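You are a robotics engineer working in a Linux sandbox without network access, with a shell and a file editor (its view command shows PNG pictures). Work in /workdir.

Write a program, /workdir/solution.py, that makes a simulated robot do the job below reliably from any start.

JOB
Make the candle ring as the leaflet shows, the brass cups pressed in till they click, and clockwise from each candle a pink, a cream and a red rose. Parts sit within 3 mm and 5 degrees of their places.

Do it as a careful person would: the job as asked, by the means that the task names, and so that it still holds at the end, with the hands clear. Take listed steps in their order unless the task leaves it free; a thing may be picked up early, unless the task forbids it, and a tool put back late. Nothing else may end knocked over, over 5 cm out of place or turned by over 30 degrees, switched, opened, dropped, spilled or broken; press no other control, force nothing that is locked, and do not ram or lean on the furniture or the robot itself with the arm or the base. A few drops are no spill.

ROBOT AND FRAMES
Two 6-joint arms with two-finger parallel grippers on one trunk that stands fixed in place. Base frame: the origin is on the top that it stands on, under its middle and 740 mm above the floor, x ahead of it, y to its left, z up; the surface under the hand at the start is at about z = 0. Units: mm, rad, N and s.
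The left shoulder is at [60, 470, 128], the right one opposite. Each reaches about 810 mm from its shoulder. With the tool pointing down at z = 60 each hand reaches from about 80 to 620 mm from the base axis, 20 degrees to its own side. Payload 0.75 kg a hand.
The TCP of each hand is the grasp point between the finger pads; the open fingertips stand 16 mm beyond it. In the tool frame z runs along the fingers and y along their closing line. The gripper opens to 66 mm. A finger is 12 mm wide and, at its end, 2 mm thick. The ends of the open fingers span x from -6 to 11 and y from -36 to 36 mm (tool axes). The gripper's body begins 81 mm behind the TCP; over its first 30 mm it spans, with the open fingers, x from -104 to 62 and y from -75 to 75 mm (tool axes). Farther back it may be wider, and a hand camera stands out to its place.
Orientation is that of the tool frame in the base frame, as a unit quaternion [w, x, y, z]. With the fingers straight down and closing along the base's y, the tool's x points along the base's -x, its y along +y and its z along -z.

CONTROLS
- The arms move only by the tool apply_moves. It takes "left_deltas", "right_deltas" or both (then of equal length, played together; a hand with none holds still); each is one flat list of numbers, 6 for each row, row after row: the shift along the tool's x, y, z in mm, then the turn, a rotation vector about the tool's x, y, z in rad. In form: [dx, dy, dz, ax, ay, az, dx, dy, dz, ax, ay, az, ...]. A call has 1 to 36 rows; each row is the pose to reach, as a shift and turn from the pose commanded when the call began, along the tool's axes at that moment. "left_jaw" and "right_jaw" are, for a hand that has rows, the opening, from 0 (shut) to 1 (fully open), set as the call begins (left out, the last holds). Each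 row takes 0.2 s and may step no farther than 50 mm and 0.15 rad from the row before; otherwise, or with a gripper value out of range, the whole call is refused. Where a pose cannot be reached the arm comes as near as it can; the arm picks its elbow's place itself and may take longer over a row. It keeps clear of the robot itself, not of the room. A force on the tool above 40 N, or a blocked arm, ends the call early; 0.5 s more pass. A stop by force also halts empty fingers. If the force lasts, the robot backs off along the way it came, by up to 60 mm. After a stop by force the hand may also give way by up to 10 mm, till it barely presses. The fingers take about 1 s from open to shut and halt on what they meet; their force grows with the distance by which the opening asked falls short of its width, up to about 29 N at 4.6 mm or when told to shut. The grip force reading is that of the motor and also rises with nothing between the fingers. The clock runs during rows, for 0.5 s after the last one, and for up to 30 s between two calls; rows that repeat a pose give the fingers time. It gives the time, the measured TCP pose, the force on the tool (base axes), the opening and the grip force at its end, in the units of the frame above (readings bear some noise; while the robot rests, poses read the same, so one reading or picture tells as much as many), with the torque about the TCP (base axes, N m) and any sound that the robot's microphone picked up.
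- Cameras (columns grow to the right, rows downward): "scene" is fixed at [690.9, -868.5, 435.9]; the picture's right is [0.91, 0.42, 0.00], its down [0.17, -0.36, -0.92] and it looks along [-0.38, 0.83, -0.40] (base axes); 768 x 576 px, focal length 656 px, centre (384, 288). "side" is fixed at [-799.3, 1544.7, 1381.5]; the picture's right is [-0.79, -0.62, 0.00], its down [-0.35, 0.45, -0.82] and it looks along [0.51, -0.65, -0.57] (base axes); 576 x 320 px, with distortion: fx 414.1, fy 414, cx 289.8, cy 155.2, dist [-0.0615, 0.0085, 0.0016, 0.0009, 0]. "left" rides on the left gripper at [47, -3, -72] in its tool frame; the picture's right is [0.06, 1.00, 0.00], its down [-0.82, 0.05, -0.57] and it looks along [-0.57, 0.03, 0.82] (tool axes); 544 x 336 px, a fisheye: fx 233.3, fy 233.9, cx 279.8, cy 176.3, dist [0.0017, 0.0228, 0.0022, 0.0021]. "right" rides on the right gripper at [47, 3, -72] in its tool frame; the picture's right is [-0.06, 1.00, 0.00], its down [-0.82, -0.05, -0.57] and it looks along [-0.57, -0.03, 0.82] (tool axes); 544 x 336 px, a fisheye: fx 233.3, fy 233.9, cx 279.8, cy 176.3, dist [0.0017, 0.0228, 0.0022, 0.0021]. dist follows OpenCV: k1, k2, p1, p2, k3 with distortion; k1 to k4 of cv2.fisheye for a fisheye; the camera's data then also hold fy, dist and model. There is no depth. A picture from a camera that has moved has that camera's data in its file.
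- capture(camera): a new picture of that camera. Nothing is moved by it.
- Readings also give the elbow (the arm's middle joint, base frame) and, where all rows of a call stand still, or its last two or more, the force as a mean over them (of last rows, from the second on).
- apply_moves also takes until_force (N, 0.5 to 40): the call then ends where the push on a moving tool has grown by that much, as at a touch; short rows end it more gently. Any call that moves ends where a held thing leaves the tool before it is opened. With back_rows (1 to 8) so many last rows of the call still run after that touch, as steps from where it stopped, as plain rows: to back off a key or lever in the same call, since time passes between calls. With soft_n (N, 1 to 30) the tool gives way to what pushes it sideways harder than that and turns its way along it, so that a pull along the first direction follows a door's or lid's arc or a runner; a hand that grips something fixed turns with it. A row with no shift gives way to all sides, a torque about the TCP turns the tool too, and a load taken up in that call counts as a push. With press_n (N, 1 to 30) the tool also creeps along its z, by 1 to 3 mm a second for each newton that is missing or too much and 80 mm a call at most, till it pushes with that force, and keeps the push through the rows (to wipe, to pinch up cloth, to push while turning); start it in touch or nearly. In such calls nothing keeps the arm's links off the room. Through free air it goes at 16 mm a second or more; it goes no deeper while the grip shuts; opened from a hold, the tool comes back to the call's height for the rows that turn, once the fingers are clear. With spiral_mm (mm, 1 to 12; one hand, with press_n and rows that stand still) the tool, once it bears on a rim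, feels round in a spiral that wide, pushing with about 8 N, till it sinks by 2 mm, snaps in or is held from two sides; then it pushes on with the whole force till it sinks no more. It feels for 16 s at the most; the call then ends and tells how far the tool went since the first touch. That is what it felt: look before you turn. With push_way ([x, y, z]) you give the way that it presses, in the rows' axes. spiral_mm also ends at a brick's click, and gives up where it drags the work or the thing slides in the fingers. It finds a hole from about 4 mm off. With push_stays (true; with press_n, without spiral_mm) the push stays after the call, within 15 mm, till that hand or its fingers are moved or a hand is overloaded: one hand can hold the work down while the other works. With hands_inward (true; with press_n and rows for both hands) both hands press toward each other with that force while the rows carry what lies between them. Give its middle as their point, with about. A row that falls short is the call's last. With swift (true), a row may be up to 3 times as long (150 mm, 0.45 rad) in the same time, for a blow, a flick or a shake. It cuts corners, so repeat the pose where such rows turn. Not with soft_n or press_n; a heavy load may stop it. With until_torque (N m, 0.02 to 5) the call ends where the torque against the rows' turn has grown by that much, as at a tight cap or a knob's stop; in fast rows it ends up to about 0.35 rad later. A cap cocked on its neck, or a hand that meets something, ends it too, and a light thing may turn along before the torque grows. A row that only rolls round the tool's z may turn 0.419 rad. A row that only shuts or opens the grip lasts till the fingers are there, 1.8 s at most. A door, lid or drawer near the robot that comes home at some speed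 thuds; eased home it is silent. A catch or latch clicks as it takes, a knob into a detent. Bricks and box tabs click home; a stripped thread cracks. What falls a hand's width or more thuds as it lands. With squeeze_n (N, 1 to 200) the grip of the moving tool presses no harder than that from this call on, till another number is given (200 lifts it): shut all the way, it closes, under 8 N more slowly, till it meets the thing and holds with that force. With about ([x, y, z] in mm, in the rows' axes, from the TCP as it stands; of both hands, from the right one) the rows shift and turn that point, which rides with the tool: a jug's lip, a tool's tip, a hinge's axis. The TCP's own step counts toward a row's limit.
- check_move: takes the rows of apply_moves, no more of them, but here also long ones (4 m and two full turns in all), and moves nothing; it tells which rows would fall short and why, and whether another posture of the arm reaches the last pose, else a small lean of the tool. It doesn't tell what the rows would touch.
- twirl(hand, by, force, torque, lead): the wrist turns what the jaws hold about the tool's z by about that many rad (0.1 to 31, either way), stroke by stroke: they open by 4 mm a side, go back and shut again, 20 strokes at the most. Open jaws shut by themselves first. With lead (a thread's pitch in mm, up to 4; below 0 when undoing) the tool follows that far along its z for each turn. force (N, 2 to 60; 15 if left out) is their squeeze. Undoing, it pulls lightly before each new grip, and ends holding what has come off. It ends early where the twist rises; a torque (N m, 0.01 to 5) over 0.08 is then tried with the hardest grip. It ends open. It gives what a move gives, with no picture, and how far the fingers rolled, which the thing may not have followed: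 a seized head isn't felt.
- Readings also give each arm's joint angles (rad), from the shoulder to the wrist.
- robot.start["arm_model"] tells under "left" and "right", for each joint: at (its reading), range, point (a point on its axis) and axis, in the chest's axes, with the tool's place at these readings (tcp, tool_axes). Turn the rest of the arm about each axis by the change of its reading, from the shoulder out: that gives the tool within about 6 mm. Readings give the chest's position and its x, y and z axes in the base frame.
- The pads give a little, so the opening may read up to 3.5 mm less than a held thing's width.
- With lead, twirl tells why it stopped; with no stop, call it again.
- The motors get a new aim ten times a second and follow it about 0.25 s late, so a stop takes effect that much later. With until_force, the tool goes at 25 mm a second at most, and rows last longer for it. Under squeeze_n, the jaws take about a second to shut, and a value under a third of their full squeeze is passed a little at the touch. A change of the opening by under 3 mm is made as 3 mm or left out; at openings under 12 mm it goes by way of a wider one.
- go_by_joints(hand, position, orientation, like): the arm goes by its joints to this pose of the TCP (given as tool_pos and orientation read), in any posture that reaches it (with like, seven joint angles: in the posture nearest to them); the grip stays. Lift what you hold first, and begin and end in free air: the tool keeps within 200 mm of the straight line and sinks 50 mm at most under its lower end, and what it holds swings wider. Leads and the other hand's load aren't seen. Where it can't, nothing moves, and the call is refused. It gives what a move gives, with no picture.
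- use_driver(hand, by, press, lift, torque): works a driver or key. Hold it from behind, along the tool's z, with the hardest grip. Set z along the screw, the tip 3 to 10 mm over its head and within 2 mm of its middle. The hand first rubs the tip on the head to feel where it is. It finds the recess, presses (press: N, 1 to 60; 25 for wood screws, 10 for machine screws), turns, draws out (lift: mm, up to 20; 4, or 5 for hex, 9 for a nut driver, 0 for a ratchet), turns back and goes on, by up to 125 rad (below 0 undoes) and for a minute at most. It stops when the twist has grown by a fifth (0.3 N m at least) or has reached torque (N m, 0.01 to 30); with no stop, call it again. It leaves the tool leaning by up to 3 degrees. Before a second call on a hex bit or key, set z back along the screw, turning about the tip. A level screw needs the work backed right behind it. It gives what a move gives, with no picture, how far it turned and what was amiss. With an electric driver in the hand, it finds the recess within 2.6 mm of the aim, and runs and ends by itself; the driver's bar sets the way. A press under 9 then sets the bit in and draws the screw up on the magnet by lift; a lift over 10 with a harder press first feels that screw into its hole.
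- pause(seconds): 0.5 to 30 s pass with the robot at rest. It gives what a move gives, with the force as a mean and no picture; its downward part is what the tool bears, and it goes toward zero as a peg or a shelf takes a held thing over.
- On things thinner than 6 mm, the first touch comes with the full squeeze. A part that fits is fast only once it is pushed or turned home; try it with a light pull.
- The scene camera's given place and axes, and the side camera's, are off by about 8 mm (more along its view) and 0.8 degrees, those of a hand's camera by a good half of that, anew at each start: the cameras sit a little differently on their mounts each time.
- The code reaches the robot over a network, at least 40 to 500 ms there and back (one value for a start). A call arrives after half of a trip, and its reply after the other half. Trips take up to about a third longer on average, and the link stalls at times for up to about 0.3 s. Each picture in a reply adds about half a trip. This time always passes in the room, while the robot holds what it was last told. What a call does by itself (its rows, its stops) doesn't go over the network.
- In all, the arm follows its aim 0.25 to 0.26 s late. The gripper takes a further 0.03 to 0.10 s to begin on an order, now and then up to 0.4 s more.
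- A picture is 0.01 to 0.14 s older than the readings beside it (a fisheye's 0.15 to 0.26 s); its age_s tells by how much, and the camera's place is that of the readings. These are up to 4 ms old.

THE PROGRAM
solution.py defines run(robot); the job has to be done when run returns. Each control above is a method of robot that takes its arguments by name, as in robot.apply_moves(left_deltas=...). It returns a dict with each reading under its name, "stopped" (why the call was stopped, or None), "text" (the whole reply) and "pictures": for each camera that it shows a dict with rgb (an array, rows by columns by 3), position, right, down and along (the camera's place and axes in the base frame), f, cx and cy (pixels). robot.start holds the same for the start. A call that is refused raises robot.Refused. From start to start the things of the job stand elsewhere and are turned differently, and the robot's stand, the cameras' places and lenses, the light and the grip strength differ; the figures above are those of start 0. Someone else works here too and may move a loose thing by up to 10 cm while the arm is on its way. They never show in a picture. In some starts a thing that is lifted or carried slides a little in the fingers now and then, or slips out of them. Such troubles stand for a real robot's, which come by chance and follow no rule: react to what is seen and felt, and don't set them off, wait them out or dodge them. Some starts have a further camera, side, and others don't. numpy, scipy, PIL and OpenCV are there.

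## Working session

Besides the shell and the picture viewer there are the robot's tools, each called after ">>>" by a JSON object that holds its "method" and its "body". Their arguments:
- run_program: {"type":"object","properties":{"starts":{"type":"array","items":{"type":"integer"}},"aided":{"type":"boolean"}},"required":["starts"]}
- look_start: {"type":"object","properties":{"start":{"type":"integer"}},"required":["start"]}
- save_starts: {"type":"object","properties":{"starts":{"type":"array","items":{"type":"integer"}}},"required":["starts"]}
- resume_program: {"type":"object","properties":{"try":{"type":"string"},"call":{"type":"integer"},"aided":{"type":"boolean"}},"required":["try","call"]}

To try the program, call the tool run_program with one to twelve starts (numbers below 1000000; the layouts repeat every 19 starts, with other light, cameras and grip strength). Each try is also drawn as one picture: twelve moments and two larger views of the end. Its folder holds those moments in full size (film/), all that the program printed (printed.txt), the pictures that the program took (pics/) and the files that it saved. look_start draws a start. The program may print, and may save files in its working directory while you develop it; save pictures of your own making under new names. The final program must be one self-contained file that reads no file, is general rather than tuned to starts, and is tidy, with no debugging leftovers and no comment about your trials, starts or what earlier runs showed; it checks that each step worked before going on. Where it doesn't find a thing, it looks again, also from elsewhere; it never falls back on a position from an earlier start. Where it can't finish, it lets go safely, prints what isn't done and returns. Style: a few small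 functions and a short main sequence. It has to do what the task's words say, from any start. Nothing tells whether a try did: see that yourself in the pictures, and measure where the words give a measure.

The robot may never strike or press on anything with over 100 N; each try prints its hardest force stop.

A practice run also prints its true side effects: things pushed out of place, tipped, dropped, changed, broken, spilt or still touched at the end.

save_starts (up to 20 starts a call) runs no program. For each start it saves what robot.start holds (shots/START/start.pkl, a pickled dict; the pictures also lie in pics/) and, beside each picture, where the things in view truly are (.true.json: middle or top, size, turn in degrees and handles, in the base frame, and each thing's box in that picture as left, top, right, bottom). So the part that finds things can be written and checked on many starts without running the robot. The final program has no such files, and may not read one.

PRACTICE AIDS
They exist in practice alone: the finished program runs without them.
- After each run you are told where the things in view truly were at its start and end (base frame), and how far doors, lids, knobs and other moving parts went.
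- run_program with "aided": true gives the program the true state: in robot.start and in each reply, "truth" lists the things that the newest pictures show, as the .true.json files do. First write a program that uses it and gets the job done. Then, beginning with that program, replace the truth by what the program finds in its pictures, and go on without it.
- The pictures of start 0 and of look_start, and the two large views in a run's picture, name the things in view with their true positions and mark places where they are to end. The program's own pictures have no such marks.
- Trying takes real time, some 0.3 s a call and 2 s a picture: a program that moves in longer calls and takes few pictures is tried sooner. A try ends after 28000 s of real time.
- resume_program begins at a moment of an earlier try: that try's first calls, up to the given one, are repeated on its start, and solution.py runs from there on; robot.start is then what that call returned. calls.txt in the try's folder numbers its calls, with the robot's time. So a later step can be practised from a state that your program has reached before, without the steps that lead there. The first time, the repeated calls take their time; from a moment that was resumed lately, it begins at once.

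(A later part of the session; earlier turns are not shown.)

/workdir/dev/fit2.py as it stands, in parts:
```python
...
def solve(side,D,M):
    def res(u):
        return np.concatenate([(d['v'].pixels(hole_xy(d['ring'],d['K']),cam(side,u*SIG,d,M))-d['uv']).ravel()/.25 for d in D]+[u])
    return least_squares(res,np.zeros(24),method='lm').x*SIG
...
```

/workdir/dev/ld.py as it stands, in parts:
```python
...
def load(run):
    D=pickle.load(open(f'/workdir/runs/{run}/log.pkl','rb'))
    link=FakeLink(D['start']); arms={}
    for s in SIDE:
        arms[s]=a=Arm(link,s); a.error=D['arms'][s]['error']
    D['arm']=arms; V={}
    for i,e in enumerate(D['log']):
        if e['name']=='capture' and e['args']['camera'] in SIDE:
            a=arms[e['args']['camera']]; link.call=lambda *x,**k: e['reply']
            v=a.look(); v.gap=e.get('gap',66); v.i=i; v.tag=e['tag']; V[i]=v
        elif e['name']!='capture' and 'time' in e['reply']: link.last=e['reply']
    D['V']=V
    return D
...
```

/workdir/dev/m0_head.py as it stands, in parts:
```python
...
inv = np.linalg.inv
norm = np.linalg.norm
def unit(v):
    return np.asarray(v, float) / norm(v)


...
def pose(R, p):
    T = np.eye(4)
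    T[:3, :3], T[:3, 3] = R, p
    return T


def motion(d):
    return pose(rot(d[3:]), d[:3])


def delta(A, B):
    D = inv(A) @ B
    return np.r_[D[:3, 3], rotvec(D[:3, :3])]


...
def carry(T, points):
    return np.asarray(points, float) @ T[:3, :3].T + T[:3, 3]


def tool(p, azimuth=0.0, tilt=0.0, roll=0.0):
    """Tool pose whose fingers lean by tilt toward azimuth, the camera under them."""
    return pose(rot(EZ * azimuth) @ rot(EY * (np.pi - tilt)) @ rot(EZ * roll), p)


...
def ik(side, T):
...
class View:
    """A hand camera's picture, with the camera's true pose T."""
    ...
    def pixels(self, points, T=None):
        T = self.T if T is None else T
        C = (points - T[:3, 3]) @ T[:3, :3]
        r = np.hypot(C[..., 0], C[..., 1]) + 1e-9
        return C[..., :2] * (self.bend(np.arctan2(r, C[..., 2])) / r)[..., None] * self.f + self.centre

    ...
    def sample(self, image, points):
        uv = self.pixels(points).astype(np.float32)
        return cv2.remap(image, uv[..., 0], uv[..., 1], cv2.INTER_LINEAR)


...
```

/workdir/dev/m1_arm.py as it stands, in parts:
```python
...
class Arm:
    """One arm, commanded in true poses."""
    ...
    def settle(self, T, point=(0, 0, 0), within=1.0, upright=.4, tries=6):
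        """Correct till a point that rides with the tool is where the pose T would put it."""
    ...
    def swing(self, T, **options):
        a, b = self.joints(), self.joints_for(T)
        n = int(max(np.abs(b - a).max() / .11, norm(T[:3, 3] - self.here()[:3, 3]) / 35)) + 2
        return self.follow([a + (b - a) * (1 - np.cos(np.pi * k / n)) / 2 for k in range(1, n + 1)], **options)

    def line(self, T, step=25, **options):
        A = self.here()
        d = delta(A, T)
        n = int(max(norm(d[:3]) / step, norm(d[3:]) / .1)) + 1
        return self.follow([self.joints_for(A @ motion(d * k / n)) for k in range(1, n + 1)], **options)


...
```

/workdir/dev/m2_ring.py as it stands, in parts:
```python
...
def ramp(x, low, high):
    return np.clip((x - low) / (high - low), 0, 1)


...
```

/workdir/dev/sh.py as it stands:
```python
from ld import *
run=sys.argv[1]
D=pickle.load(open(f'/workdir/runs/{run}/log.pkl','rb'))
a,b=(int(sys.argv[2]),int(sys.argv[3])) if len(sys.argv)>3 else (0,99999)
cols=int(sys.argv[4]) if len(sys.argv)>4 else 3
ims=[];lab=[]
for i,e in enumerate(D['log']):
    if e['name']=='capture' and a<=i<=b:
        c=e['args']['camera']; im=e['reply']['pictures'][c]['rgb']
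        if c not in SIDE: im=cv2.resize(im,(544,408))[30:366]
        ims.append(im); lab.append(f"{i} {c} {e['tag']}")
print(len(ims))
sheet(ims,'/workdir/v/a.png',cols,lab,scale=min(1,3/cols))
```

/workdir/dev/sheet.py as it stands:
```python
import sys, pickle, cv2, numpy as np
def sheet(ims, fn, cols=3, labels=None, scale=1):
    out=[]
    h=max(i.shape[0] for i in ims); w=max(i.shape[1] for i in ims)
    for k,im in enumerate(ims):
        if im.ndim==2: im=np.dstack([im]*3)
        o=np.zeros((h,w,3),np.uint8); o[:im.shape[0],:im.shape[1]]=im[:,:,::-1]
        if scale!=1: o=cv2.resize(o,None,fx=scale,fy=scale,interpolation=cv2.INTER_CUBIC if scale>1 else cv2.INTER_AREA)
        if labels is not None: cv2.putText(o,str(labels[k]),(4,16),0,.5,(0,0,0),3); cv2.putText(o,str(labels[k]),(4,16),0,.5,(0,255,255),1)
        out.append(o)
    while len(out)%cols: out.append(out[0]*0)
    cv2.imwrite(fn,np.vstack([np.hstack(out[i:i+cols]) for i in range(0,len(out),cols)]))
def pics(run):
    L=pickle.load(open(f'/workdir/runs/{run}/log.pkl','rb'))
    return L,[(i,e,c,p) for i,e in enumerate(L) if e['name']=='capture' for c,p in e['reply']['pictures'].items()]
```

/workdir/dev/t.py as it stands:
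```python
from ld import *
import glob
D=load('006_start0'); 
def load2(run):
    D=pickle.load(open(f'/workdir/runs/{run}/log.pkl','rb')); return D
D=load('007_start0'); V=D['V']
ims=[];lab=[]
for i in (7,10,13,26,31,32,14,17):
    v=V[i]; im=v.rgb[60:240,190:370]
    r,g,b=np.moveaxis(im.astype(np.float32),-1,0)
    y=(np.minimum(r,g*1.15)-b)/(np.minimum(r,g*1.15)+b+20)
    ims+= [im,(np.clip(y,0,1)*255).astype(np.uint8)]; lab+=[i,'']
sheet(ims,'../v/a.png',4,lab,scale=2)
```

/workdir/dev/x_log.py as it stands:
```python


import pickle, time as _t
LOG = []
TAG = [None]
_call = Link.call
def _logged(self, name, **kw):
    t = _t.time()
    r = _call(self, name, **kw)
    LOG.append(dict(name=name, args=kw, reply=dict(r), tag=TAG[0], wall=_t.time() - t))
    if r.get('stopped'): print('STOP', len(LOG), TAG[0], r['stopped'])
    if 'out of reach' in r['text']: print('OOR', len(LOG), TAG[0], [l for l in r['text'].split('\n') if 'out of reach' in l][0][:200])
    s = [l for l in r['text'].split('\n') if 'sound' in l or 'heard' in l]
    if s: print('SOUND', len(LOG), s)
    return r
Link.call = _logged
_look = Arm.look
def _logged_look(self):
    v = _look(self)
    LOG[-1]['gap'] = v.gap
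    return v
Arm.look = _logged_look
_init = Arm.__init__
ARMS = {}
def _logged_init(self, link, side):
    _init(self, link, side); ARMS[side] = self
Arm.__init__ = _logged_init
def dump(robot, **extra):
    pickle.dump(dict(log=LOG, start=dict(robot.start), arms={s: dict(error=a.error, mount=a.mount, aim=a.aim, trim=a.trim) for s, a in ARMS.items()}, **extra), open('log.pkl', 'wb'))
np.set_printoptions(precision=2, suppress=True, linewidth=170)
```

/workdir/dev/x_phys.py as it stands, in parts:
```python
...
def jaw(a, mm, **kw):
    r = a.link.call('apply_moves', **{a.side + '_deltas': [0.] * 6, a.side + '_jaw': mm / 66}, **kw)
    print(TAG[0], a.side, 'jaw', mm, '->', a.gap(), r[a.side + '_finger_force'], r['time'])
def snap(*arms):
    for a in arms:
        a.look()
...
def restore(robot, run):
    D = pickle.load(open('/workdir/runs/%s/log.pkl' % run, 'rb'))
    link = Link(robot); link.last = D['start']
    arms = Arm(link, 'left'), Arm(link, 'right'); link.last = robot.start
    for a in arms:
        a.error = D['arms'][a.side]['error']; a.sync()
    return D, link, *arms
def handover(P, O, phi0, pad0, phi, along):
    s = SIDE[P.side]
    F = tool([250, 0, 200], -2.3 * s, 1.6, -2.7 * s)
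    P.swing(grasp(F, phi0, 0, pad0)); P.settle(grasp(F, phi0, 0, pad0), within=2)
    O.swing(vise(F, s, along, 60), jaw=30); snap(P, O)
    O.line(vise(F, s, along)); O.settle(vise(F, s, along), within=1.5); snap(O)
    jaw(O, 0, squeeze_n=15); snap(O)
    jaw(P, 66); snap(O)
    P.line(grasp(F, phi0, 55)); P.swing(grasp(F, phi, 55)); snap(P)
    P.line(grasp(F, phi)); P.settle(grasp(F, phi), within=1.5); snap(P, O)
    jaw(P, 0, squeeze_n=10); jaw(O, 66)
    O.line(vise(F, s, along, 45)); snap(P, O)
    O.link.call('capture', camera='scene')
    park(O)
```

View /workdir/v/a.png

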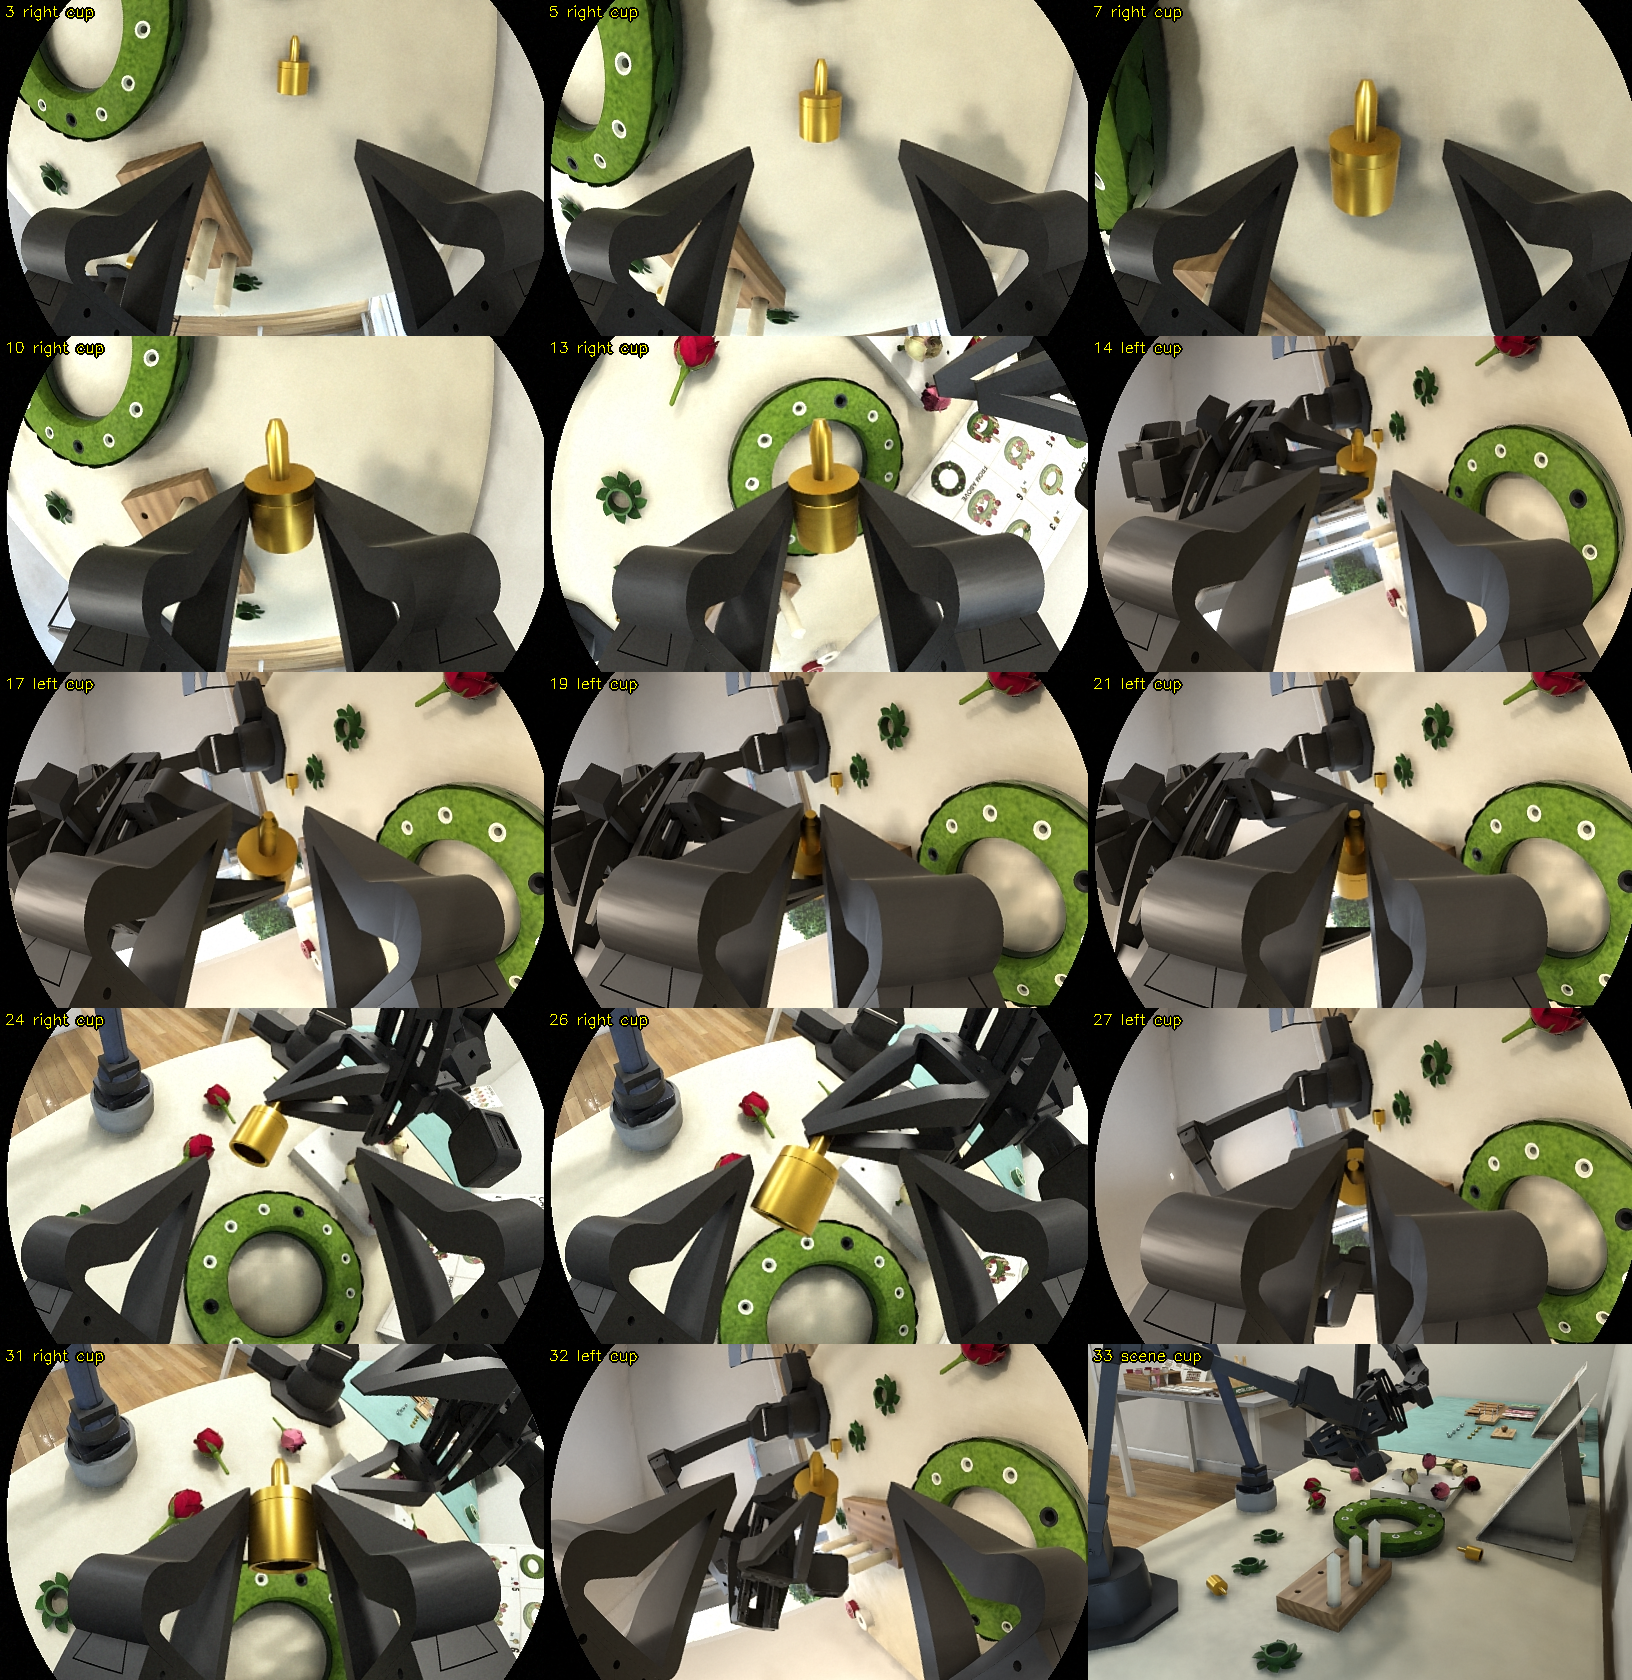

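```bash
cd /workdir/dev; rm ../v/a.png; python - <<'E'
s=open('ld.py').read()
s=s.replace("arms[s]=a=Arm(link,s); a.error=D['arms'][s]['error']","arms[s]=a=Arm.__new__(Arm); a.link=link; a.side=s; a.__dict__.update(D['arms'][s])")
open('ld.py','w').write(s)
E
python t.py
cat > e7.py <<'E'
def run(robot):
    D, link, left, right = restore(robot, '006_start0')
    ring = D['ring']
    try:
        TAG[0] = 'rose'
        az = np.radians(-83); c = np.array([153.6, 21.3, 0]) - 17 * np.array([np.cos(az), np.sin(az), 0])
        G = lambda b: tool(c + [0, 0, 25 + b], az + np.pi) @ pose(np.eye(3), [-2.5, 0, 0])
        print(ik('left', G(0)))
        left.swing(G(130)); snap(left); left.line(G(60)); snap(left); left.line(G(0)); left.settle(G(0), within=1.5); snap(left)
        jaw(left, 0, squeeze_n=6); left.line(G(150)); snap(left)
        handover(left, right, np.pi / 2, np.array([2.5, 0, 4]), .6, 44)
    finally:
        dump(robot, ring=ring)
E
sed -i 's/jaw(P, 0, squeeze_n=10)/jaw(P, 0, squeeze_n=6)/; s/jaw(O, 0, squeeze_n=15)/jaw(O, 0, squeeze_n=10)/' x_phys.py
cat m0_head.py m1_arm.py m2_ring.py x_log.py x_phys.py e7.py > ../solution.py; python -c "
exec(open('m0_head.py').read()); print(ik('left',tool([150,38,25],np.radians(97))), ik('left',tool([150,38,25],np.radians(-83))))"
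```

```text
[ 1.36540094e+00  4.38402372e-01  1.65464885e+00 -1.17457912e-17
  1.04854143e+00  3.05837031e+00] [ 1.36540094e+00  4.38402372e-01  1.65464885e+00  1.17457912e-17
  1.04854143e+00 -8.32223416e-02]
```

View /workdir/v/a.png

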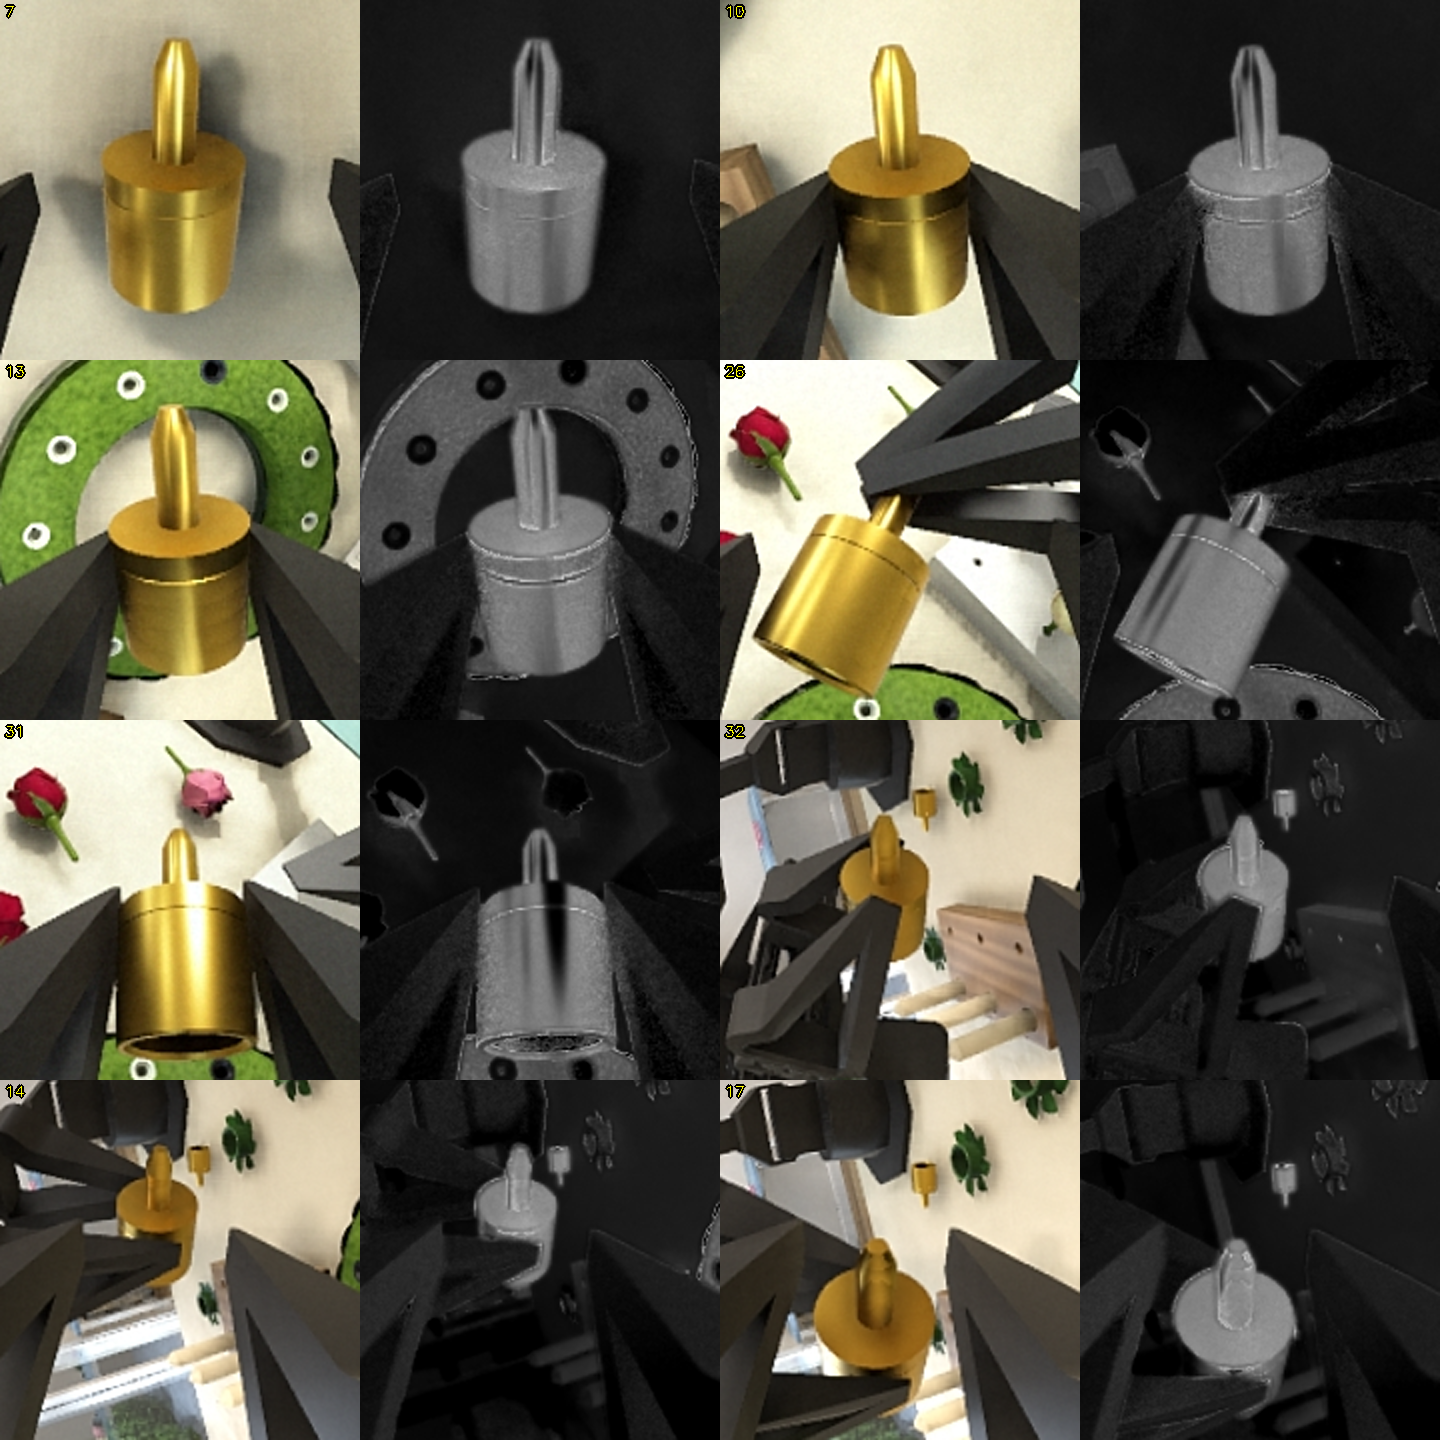

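```bash
cd /workdir/dev; rm ../v/a.png; sed -i 's/az + np.pi) @/az) @/; s/right, np.pi \/ 2/right, -np.pi \/ 2/' e7.py; cat m0_head.py m1_arm.py m2_ring.py x_log.py x_phys.py e7.py > ../solution.py
```

```text
(no output)
```

>>> {"method": "resume_program", "body": {"try": "006_start0", "call": 54}}

```text
start 0: the program ran to its end; ended at 171 s after 34 calls; force stops 0; side effects: ring red is still touched; picture: runs/008_start0/film.png
truly, at the start (base frame, mm): moss ring middle [355.0, -5.0, 18.0], turned -90.0 degrees; leaf collar middle [138.0, -146.0, 8.0], turned -147.0 degrees; candle middle [405.0, -202.0, 61.0], turned -93.0 degrees; leaf collar middle [180.0, -266.0, 8.0], turned 177.0 degrees; candle middle [401.0, -270.0, 61.0], turned -93.0 degrees; leaf collar middle [368.0, -453.0, 8.0], turned 136.0 degrees; candle middle [397.0, -338.0, 61.0], turned -93.0 degrees; rose head middle [151.0, 22.0, 22.0], turned -173.0 degrees; rose head middle [382.0, 452.0, 21.0], turned 74.0 degrees; rose head middle [430.0, 193.0, 47.0], turned -39.0 degrees; rose head middle [103.0, 130.0, 22.0], turned -104.0 degrees; rose head middle [352.0, 474.0, 21.0], turned -66.0 degrees; rose head middle [337.0, 338.0, 47.0], turned -95.0 degrees; rose head middle [449.0, 353.0, 22.0], turned 35.0 degrees; rose head middle [334.0, 192.0, 47.0], turned 47.0 degrees; rose head middle [131.0, 273.0, 22.0], turned 78.0 degrees
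truly, at the end (base frame, mm): moss ring middle [355.0, -5.0, 18.0], turned -90.0 degrees; leaf collar middle [138.0, -146.0, 8.0], turned -147.0 degrees; candle middle [405.0, -202.0, 61.0], turned -93.0 degrees; leaf collar middle [180.0, -266.0, 8.0], turned 177.0 degrees; candle middle [401.0, -270.0, 61.0], turned -93.0 degrees; leaf collar middle [368.0, -453.0, 8.0], turned 136.0 degrees; candle middle [397.0, -338.0, 61.0], turned -93.0 degrees; rose head middle [236.0, -13.0, 203.0], turned 151.0 degrees; rose head middle [382.0, 452.0, 21.0], turned 74.0 degrees; rose head middle [430.0, 193.0, 47.0], turned -39.0 degrees; rose head middle [103.0, 130.0, 22.0], turned -104.0 degrees; rose head middle [352.0, 474.0, 21.0], turned -66.0 degrees; rose head middle [337.0, 338.0, 47.0], turned -95.0 degrees; rose head middle [449.0, 353.0, 22.0], turned 35.0 degrees; rose head middle [334.0, 192.0, 47.0], turned 47.0 degrees; rose head middle [131.0, 273.0, 22.0], turned 78.0 degrees
[ 1.36  0.45  1.64  0.    1.05 -0.09]
   settle [-0.21 -0.02 -0.38  0.22  0.01  0.09]
rose left jaw 0 -> 37.4 6.3 125.5
   settle [ 1.16  0.14  0.67  0.23 -0.02  0.04]
   settle [ 1.33 -0.3  -1.34  0.14  0.09 -0.06]
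rose right jaw 0 -> 4.4 9.9 143.1
rose left jaw 66 -> 66.0 0.1 144.8
   settle [-0.09 -0.69  1.58 -0.23  0.13  0.06]
rose left jaw 0 -> 40.7 4.3 160.8
rose right jaw 66 -> 65.7 0.1 162.6
```

```bash
cd /workdir/dev; python sh.py 008_start0
```

```text
15
```

View /workdir/v/a.png

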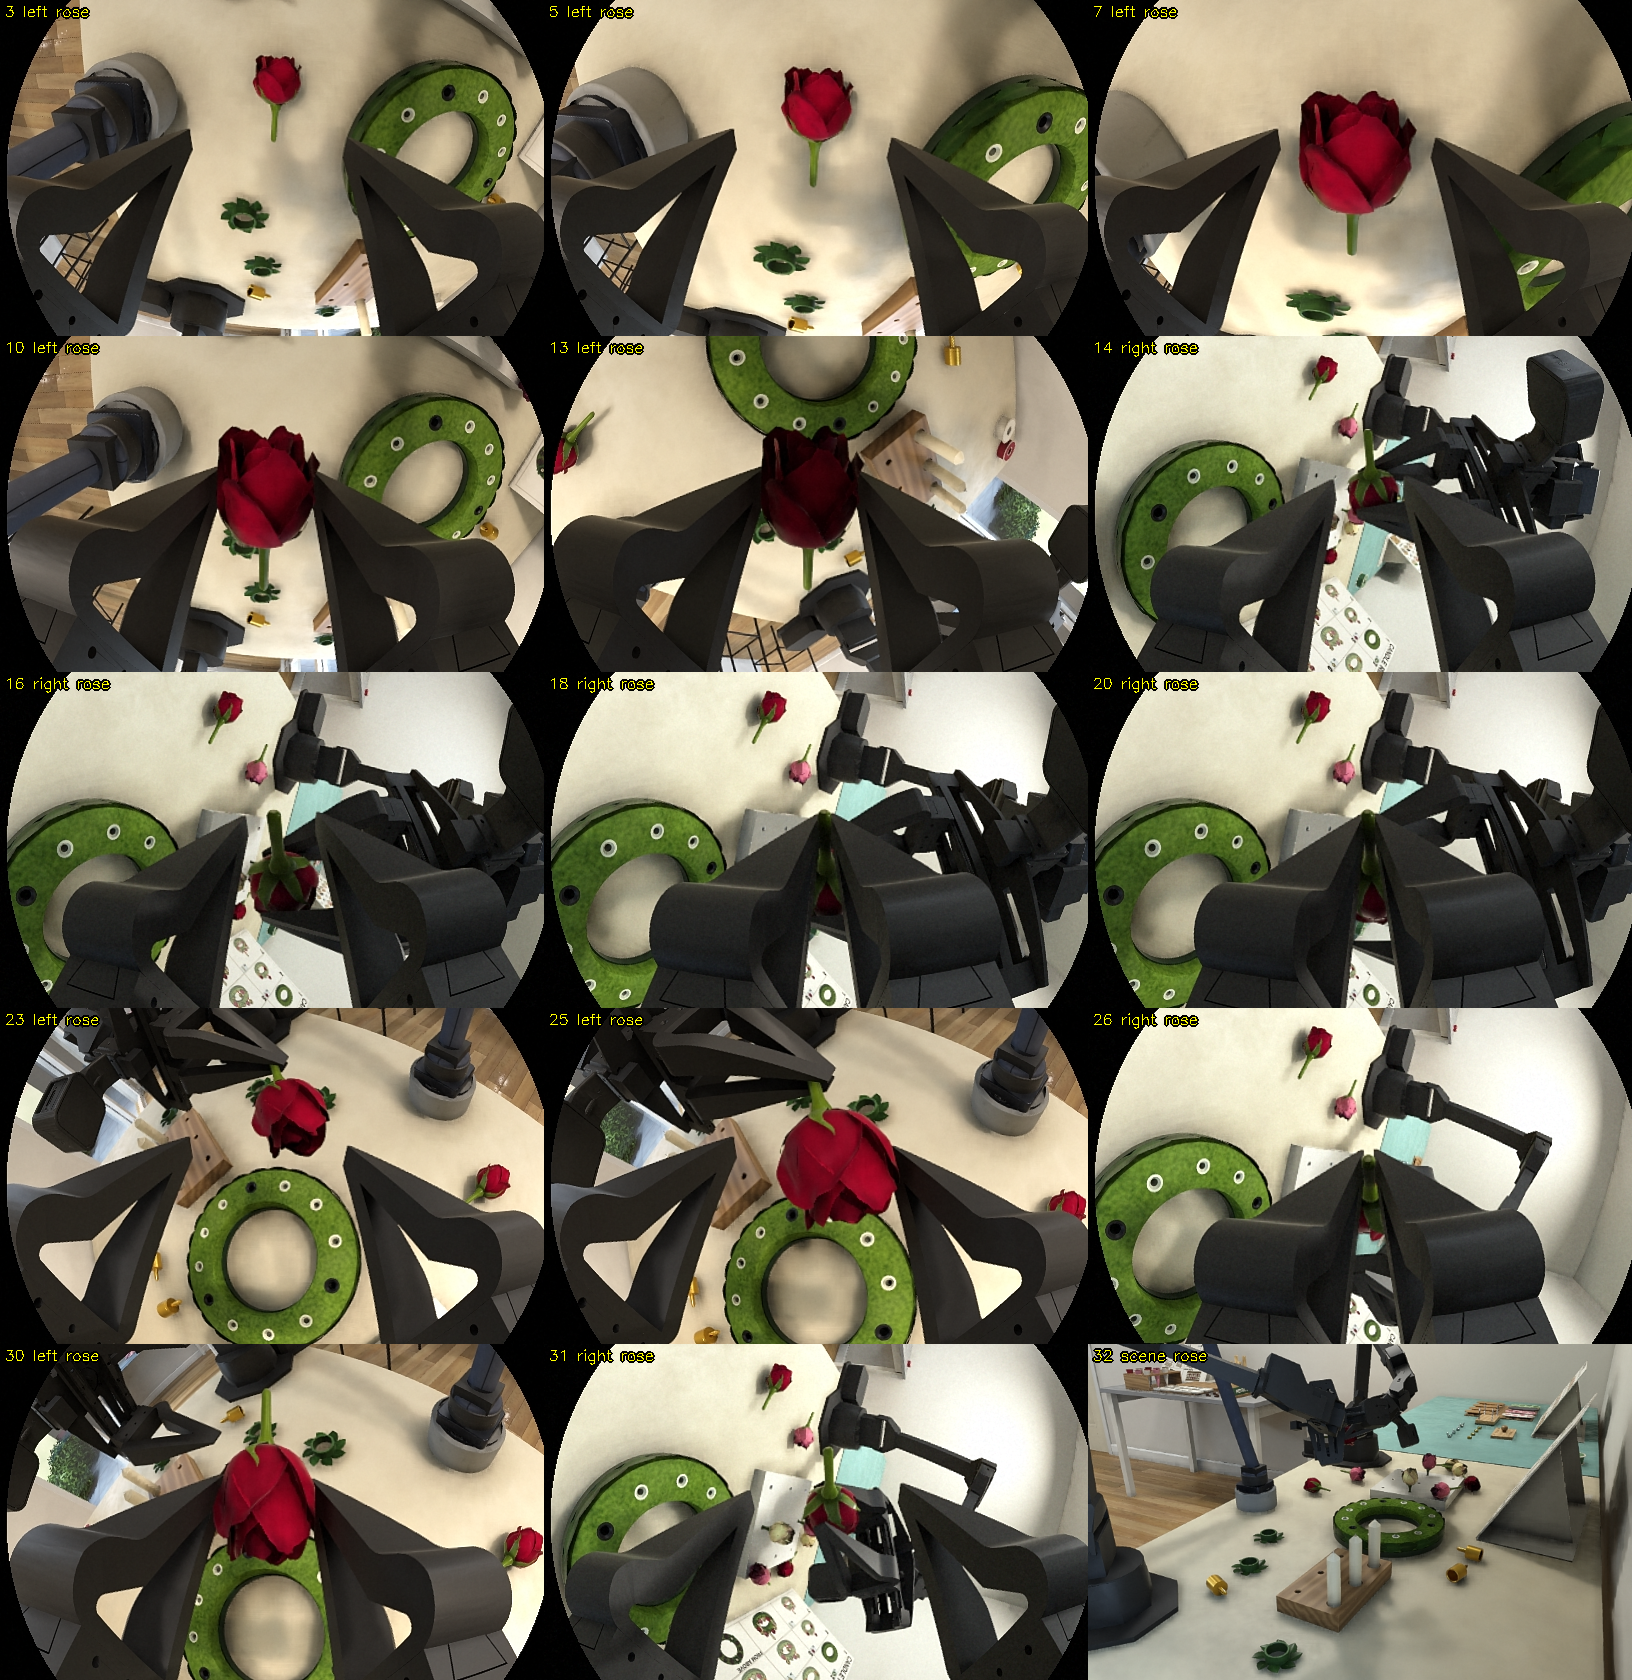

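```bash
cd /workdir/dev; rm ../v/a.png; cat > t.py <<'E'
from ld import *
D=load('008_start0'); V=D['V']
ims=[];lab=[]
for i,(x,y) in ((5,(270,120)),(25,(285,140)),(30,(265,115)),(31,(285,150)),(14,(280,135)),(16,(280,185))):
    v=V[i]; im=v.rgb[y-80:y+80,x-60:x+60]
    ims+= [im]; lab+=[i]
sheet(ims,'../v/a.png',3,lab,scale=3)
E
python t.py
```

```text
(no output)
```

View /workdir/v/a.png

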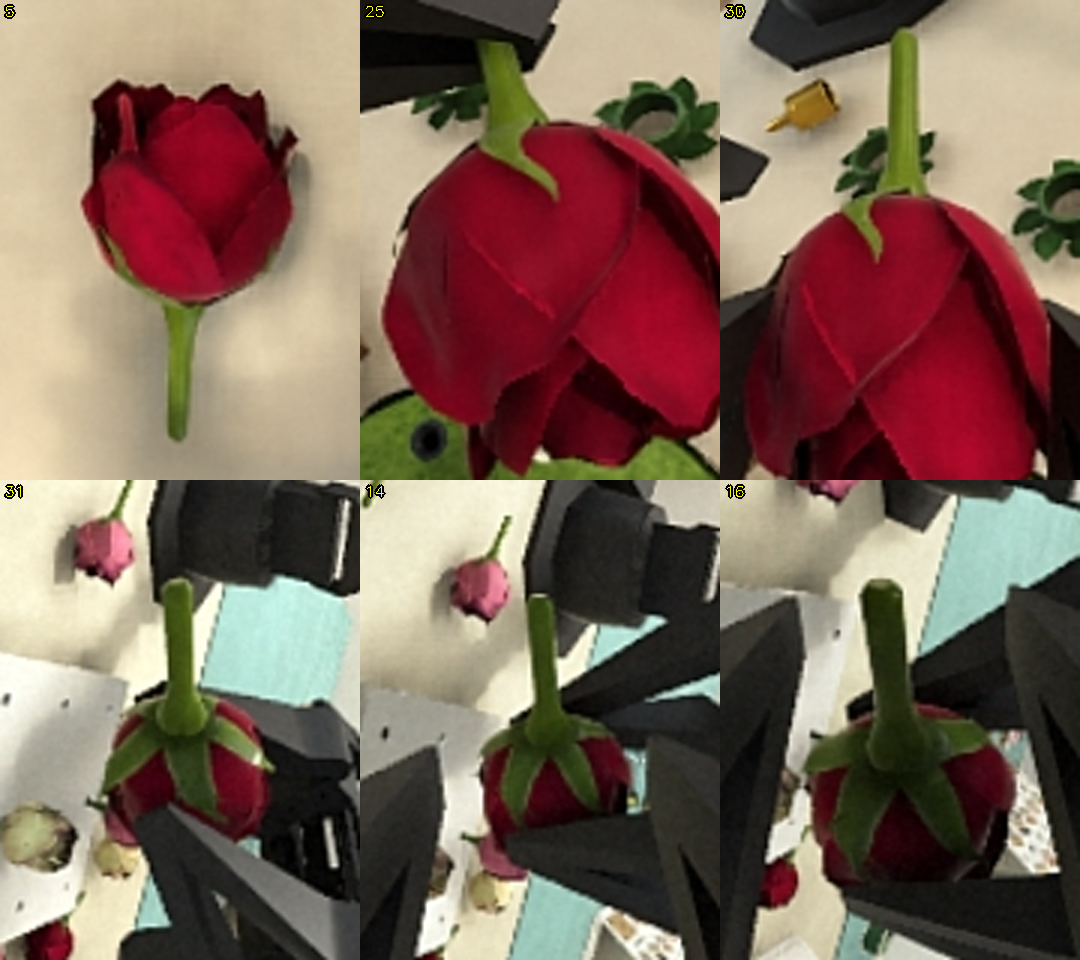

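```bash
cd /workdir/dev; rm ../v/a.png; cat > m3_fit.py <<'E'


def turned(profile):
    """Surface points of a body of revolution about z, from (z, radius) pairs."""
    a = np.arange(32) * np.pi / 16
    return np.array([[r * np.cos(t), r * np.sin(t), z] for z, r in profile for t in a])


def outline(eye, points, spacing=1.5):
    """Points along the outline of a convex body seen from eye, and their outward normals."""
    d = points - eye
    w = unit(d.mean(0))
    u = unit(np.cross(w, [.3, .5, .1]))
    flat = d @ np.c_[u, np.cross(w, u)] * (norm(d.mean(0)) / (d @ w))[:, None]
    a = cv2.convexHull(flat.astype(np.float32), returnPoints=False)[:, 0]
    b = np.roll(a, -1)
    ends = np.r_[0, np.cumsum(norm(flat[b] - flat[a], axis=1))]
    at = np.interp(np.arange(0, ends[-1], spacing), ends, np.arange(len(ends)))
    a, b = a[at.astype(int)], b[at.astype(int)]
    normals = np.cross(d[b], d[a])
    return points[a] + (points[b] - points[a]) * (at % 1)[:, None], normals / (norm(normals, axis=1)[:, None] + 1e-9)


def find_edges(view, image, points, normals, reach):
    """Along each normal, where the image falls from one to zero, and how clearly."""
    step = max(.25, reach / 16)
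    width = max(3, int(1.5 / step))
    s = np.arange(-int(reach / step) - width, int(reach / step) + width + 1) * step
    S = view.sample(image, points[:, None] + normals[:, None] * s[None, :, None])
    kernel = np.r_[np.ones(width), 0, -np.ones(width)] / width
    fall = cv2.filter2D(S, -1, kernel[None])[:, width:-width]
    s = s[width:-width]
    best = (fall * np.exp(-(s / reach) ** 2)).argmax(1)
    near = (abs(s - s[best][:, None]) < width * step) * np.maximum(fall, 0) ** 2
    return (near * s).sum(1) / (near.sum(1) + 1e-9), ramp(fall[np.arange(len(best)), best], .2, .7)


def fit_outline(views, pieces, T, spread, reaches=(8, 5, 3, 2, 1.5, 1.5)):
    """Move a body's pose T till its outlines lie on the pictures' edges; spread is how far it may be off."""
    start = T
    for reach in reaches:
        rows, shifts, weights, found = [], [], [], []
        for view in views:
            for colour, points, rough in pieces:
                X, N = outline(view.T[:3, 3], carry(T, points))
                shift, clear = find_edges(view, view.map(colour), X, N, reach + rough)
                x, n = carry(inv(T), X), N @ T[:3, :3]
                rows.append(np.c_[n, np.cross(x, n)])
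                shifts.append(shift)
                weights.append(np.c_[clear, np.hypot(rough, norm(X - view.T[:3, 3], axis=1) / 400)])
        J, s, (clear, noise) = np.concatenate(rows), np.concatenate(shifts), np.concatenate(weights).T
        step, hold = np.zeros(6), np.diag(1 / np.square(spread))
        for _ in range(6):
            weight = clear / noise ** 2 / 8 / (1 + ((s - J @ step) / (noise + reach / 6)) ** 2) ** 2
            step = np.linalg.solve((J.T * weight) @ J + hold, (J.T * weight) @ s + hold @ delta(T, start))
        T = T @ motion(step)
    agree = clear * (abs(s - J @ step) < 2.5 * noise)
    parts = np.split(agree, np.cumsum([len(r) for r in rows])[:-1])
    return T, np.array([p.mean() for p in parts]).reshape(len(views), -1)
E
cat > x_col.py <<'E'
def _map(self, name):
    m = self.__dict__.setdefault('maps', {})
    if name not in m:
        r, g, b = np.moveaxis(self.rgb.astype(np.float32), -1, 0)
        m[name] = dict(brass=lambda: ramp((g - b) / (g + b + 12), .12, .35) * ramp((r - g) / (r + g + 12), -.04, .01) * ramp((r - g) / (r + g + 12), .4, .25),
                       stem=lambda: ramp((g - b) / (g + b + 12), .12, .35) * ramp((g - r) / (g + r + 12), -.06, 0),
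                       red=lambda: ramp((r - g) / (r + g + 12), .15, .45))[name]().astype(np.float32)
    return m[name]
View.map = _map
def along(p, a):
    a = unit(a); x = unit(np.cross([.1, .3, 1], a)); return pose(np.c_[x, np.cross(a, x), a], p)
def cup_model(L=28, R=13, S=22, r=3.5, c=4, rt=2): return [('brass', turned([(-L, R), (0, R)]), 0), ('brass', turned([(0, r), (S - c, r), (S, rt)]), 0)]
def rose_model(col='red', r0=3, r1=2.4, S=42): return [(col, turned([(-40, 15), (-30, 18), (-16, 19), (-8, 16), (-3, 11), (0, 5)]), 1.5), ('stem', turned([(8, r0), (S - 1, r1), (S, r1 - .7)]), 0)]
def draw(v, T, pieces, half=70, scale=3):
    c = v.pixels(T[:3, 3] + T[:3, 2] * 0).round().astype(int)
    im = cv2.getRectSubPix(v.rgb, (2 * half + 1, 2 * half + 1), (float(c[0]), float(c[1]))); im = cv2.resize(im, None, fx=scale, fy=scale, interpolation=cv2.INTER_CUBIC)
    for _, P, _ in pieces:
        X, N = outline(v.T[:3, 3], carry(T, P))
        for u in (v.pixels(X) - c + half + .5) * scale - .5:
            cv2.circle(im, tuple((u * 8).round().astype(int)), 8, (0, 255, 255), -1, cv2.LINE_AA, 3)
    return im
E
cat >> ld.py <<'E'
exec(open('/workdir/dev/x_col.py').read())
E
cat > t.py <<'E'
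from ld import *
exec(open('x_phys.py').read())
ims=[];lab=[]
SP=np.array([10,10,10,.3,.3,.01])
def go(V,ids,M,T,ref=None):
    T,q=fit_outline([V[i] for i in ids],M,T,SP)
    L=inv(V[ids[0]].tool)@T
    print(ids,'world',T[:3,3],T[:3,2],'tool',L[:3,3],'phi %.1f side %.1f'%(np.degrees(np.arctan2(L[0,2],L[2,2])),np.degrees(np.arcsin(L[1,2]))),q.ravel())
    if ref is not None:
        L=inv(V[ref].tool)@T; print('    in vise',L[:3,3],L[:3,2],'lean %.1f'%np.degrees(np.arcsin(L[2,2])))
    for i in ids[:2]: ims.append(draw(V[i],T,M)); lab.append(i)
    return T
D=load('007_start0'); V=D['V']; M=cup_model()
a=np.radians(77); T=go(V,[7,5,3],M,along([546,-124,13],[np.cos(a),np.sin(a),0]))
F=tool([250,0,200],2.3,1.6,2.7)@motion([0,0,14,0,0,0])
go(V,[13,14],M,F,17); go(V,[26,24],M,F,27); go(V,[31,32],M,F,27)
D=load('008_start0'); V=D['V']; M=rose_model()
a=np.radians(-83); T=go(V,[5,3],M,along([153,21,21],[np.cos(a),np.sin(a),0]))
F=tool([250,0,200],-2.3,1.6,-2.7)@motion([0,0,17,0,0,0])
go(V,[13,14],M,F,16); go(V,[25,23],M,F,26); go(V,[30,31],M,F,26)
sheet(ims,'../v/a.png',4,lab,scale=.8)
E
python t.py
```

```text
[7, 5, 3] world [ 545.49 -124.48   12.98] [ 0.31  0.95 -0.  ] tool [14.89 -0.22  5.22] phi 90.1 side 5.3 [0.92 0.41 0.88 0.74 0.83 0.76]
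[13, 14] world [243.19   8.75 198.71] [-0.65  0.76 -0.01] tool [13.37  0.5   6.73] phi 87.3 side -0.1 [0.79 0.64 0.25 0.44]
    in vise [-12.15   0.92  12.78] [ 0.94  0.05 -0.34] lean -20.0
[26, 24] world [238.67  14.82 193.8 ] [-0.47  0.86  0.2 ] tool [ 4.67 -1.23 23.05] phi 32.8 side 16.2 [0.13 0.17 0.22 0.21]
    in vise [-4.77  5.35 11.61] [ 0.81 -0.06 -0.59] lean -36.1
[31, 32] world [245.28   8.37 198.35] [-0.69  0.72  0.07] tool [ 3.07  0.25 13.23] phi 31.6 side -0.6 [0.45 0.39 0.49 0.38]
    in vise [-14.18   1.22  12.25] [ 0.94 -0.04 -0.33] lean -19.3
[5, 3] world [154.66  19.86  19.25] [ 0.12 -0.99 -0.07] tool [-16.08   1.6   65.39] phi -85.9 side 0.2 [0.99 0.93 0.99 0.92]
[13, 14] world [239.13 -11.99 201.13] [-0.66 -0.75  0.01] tool [-12.72   2.14   3.69] phi -88.7 side -0.3 [0.82 0.41 0.41 0.77]
    in vise [-24.62  -0.98  15.92] [ 0.94 -0.02 -0.34] lean -19.8
[25, 23] world [239.   -15.11 199.01] [-0.79 -0.61  0.05] tool [13.68 -1.95 20.59] phi 40.7 side 9.1 [0.2  0.15 0.16 0.31]
    in vise [-22.1   -2.69  15.36] [ 0.98  0.1  -0.19] lean -10.8
[30, 31] world [235.96 -13.58 201.69] [-0.63 -0.77  0.08] tool [16.2   0.36 19.59] phi 35.8 side -3.7 [0.93 0.56 0.37 0.68]
    in vise [-20.57   1.12  16.74] [ 0.92  0.02 -0.4 ] lean -23.7
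```

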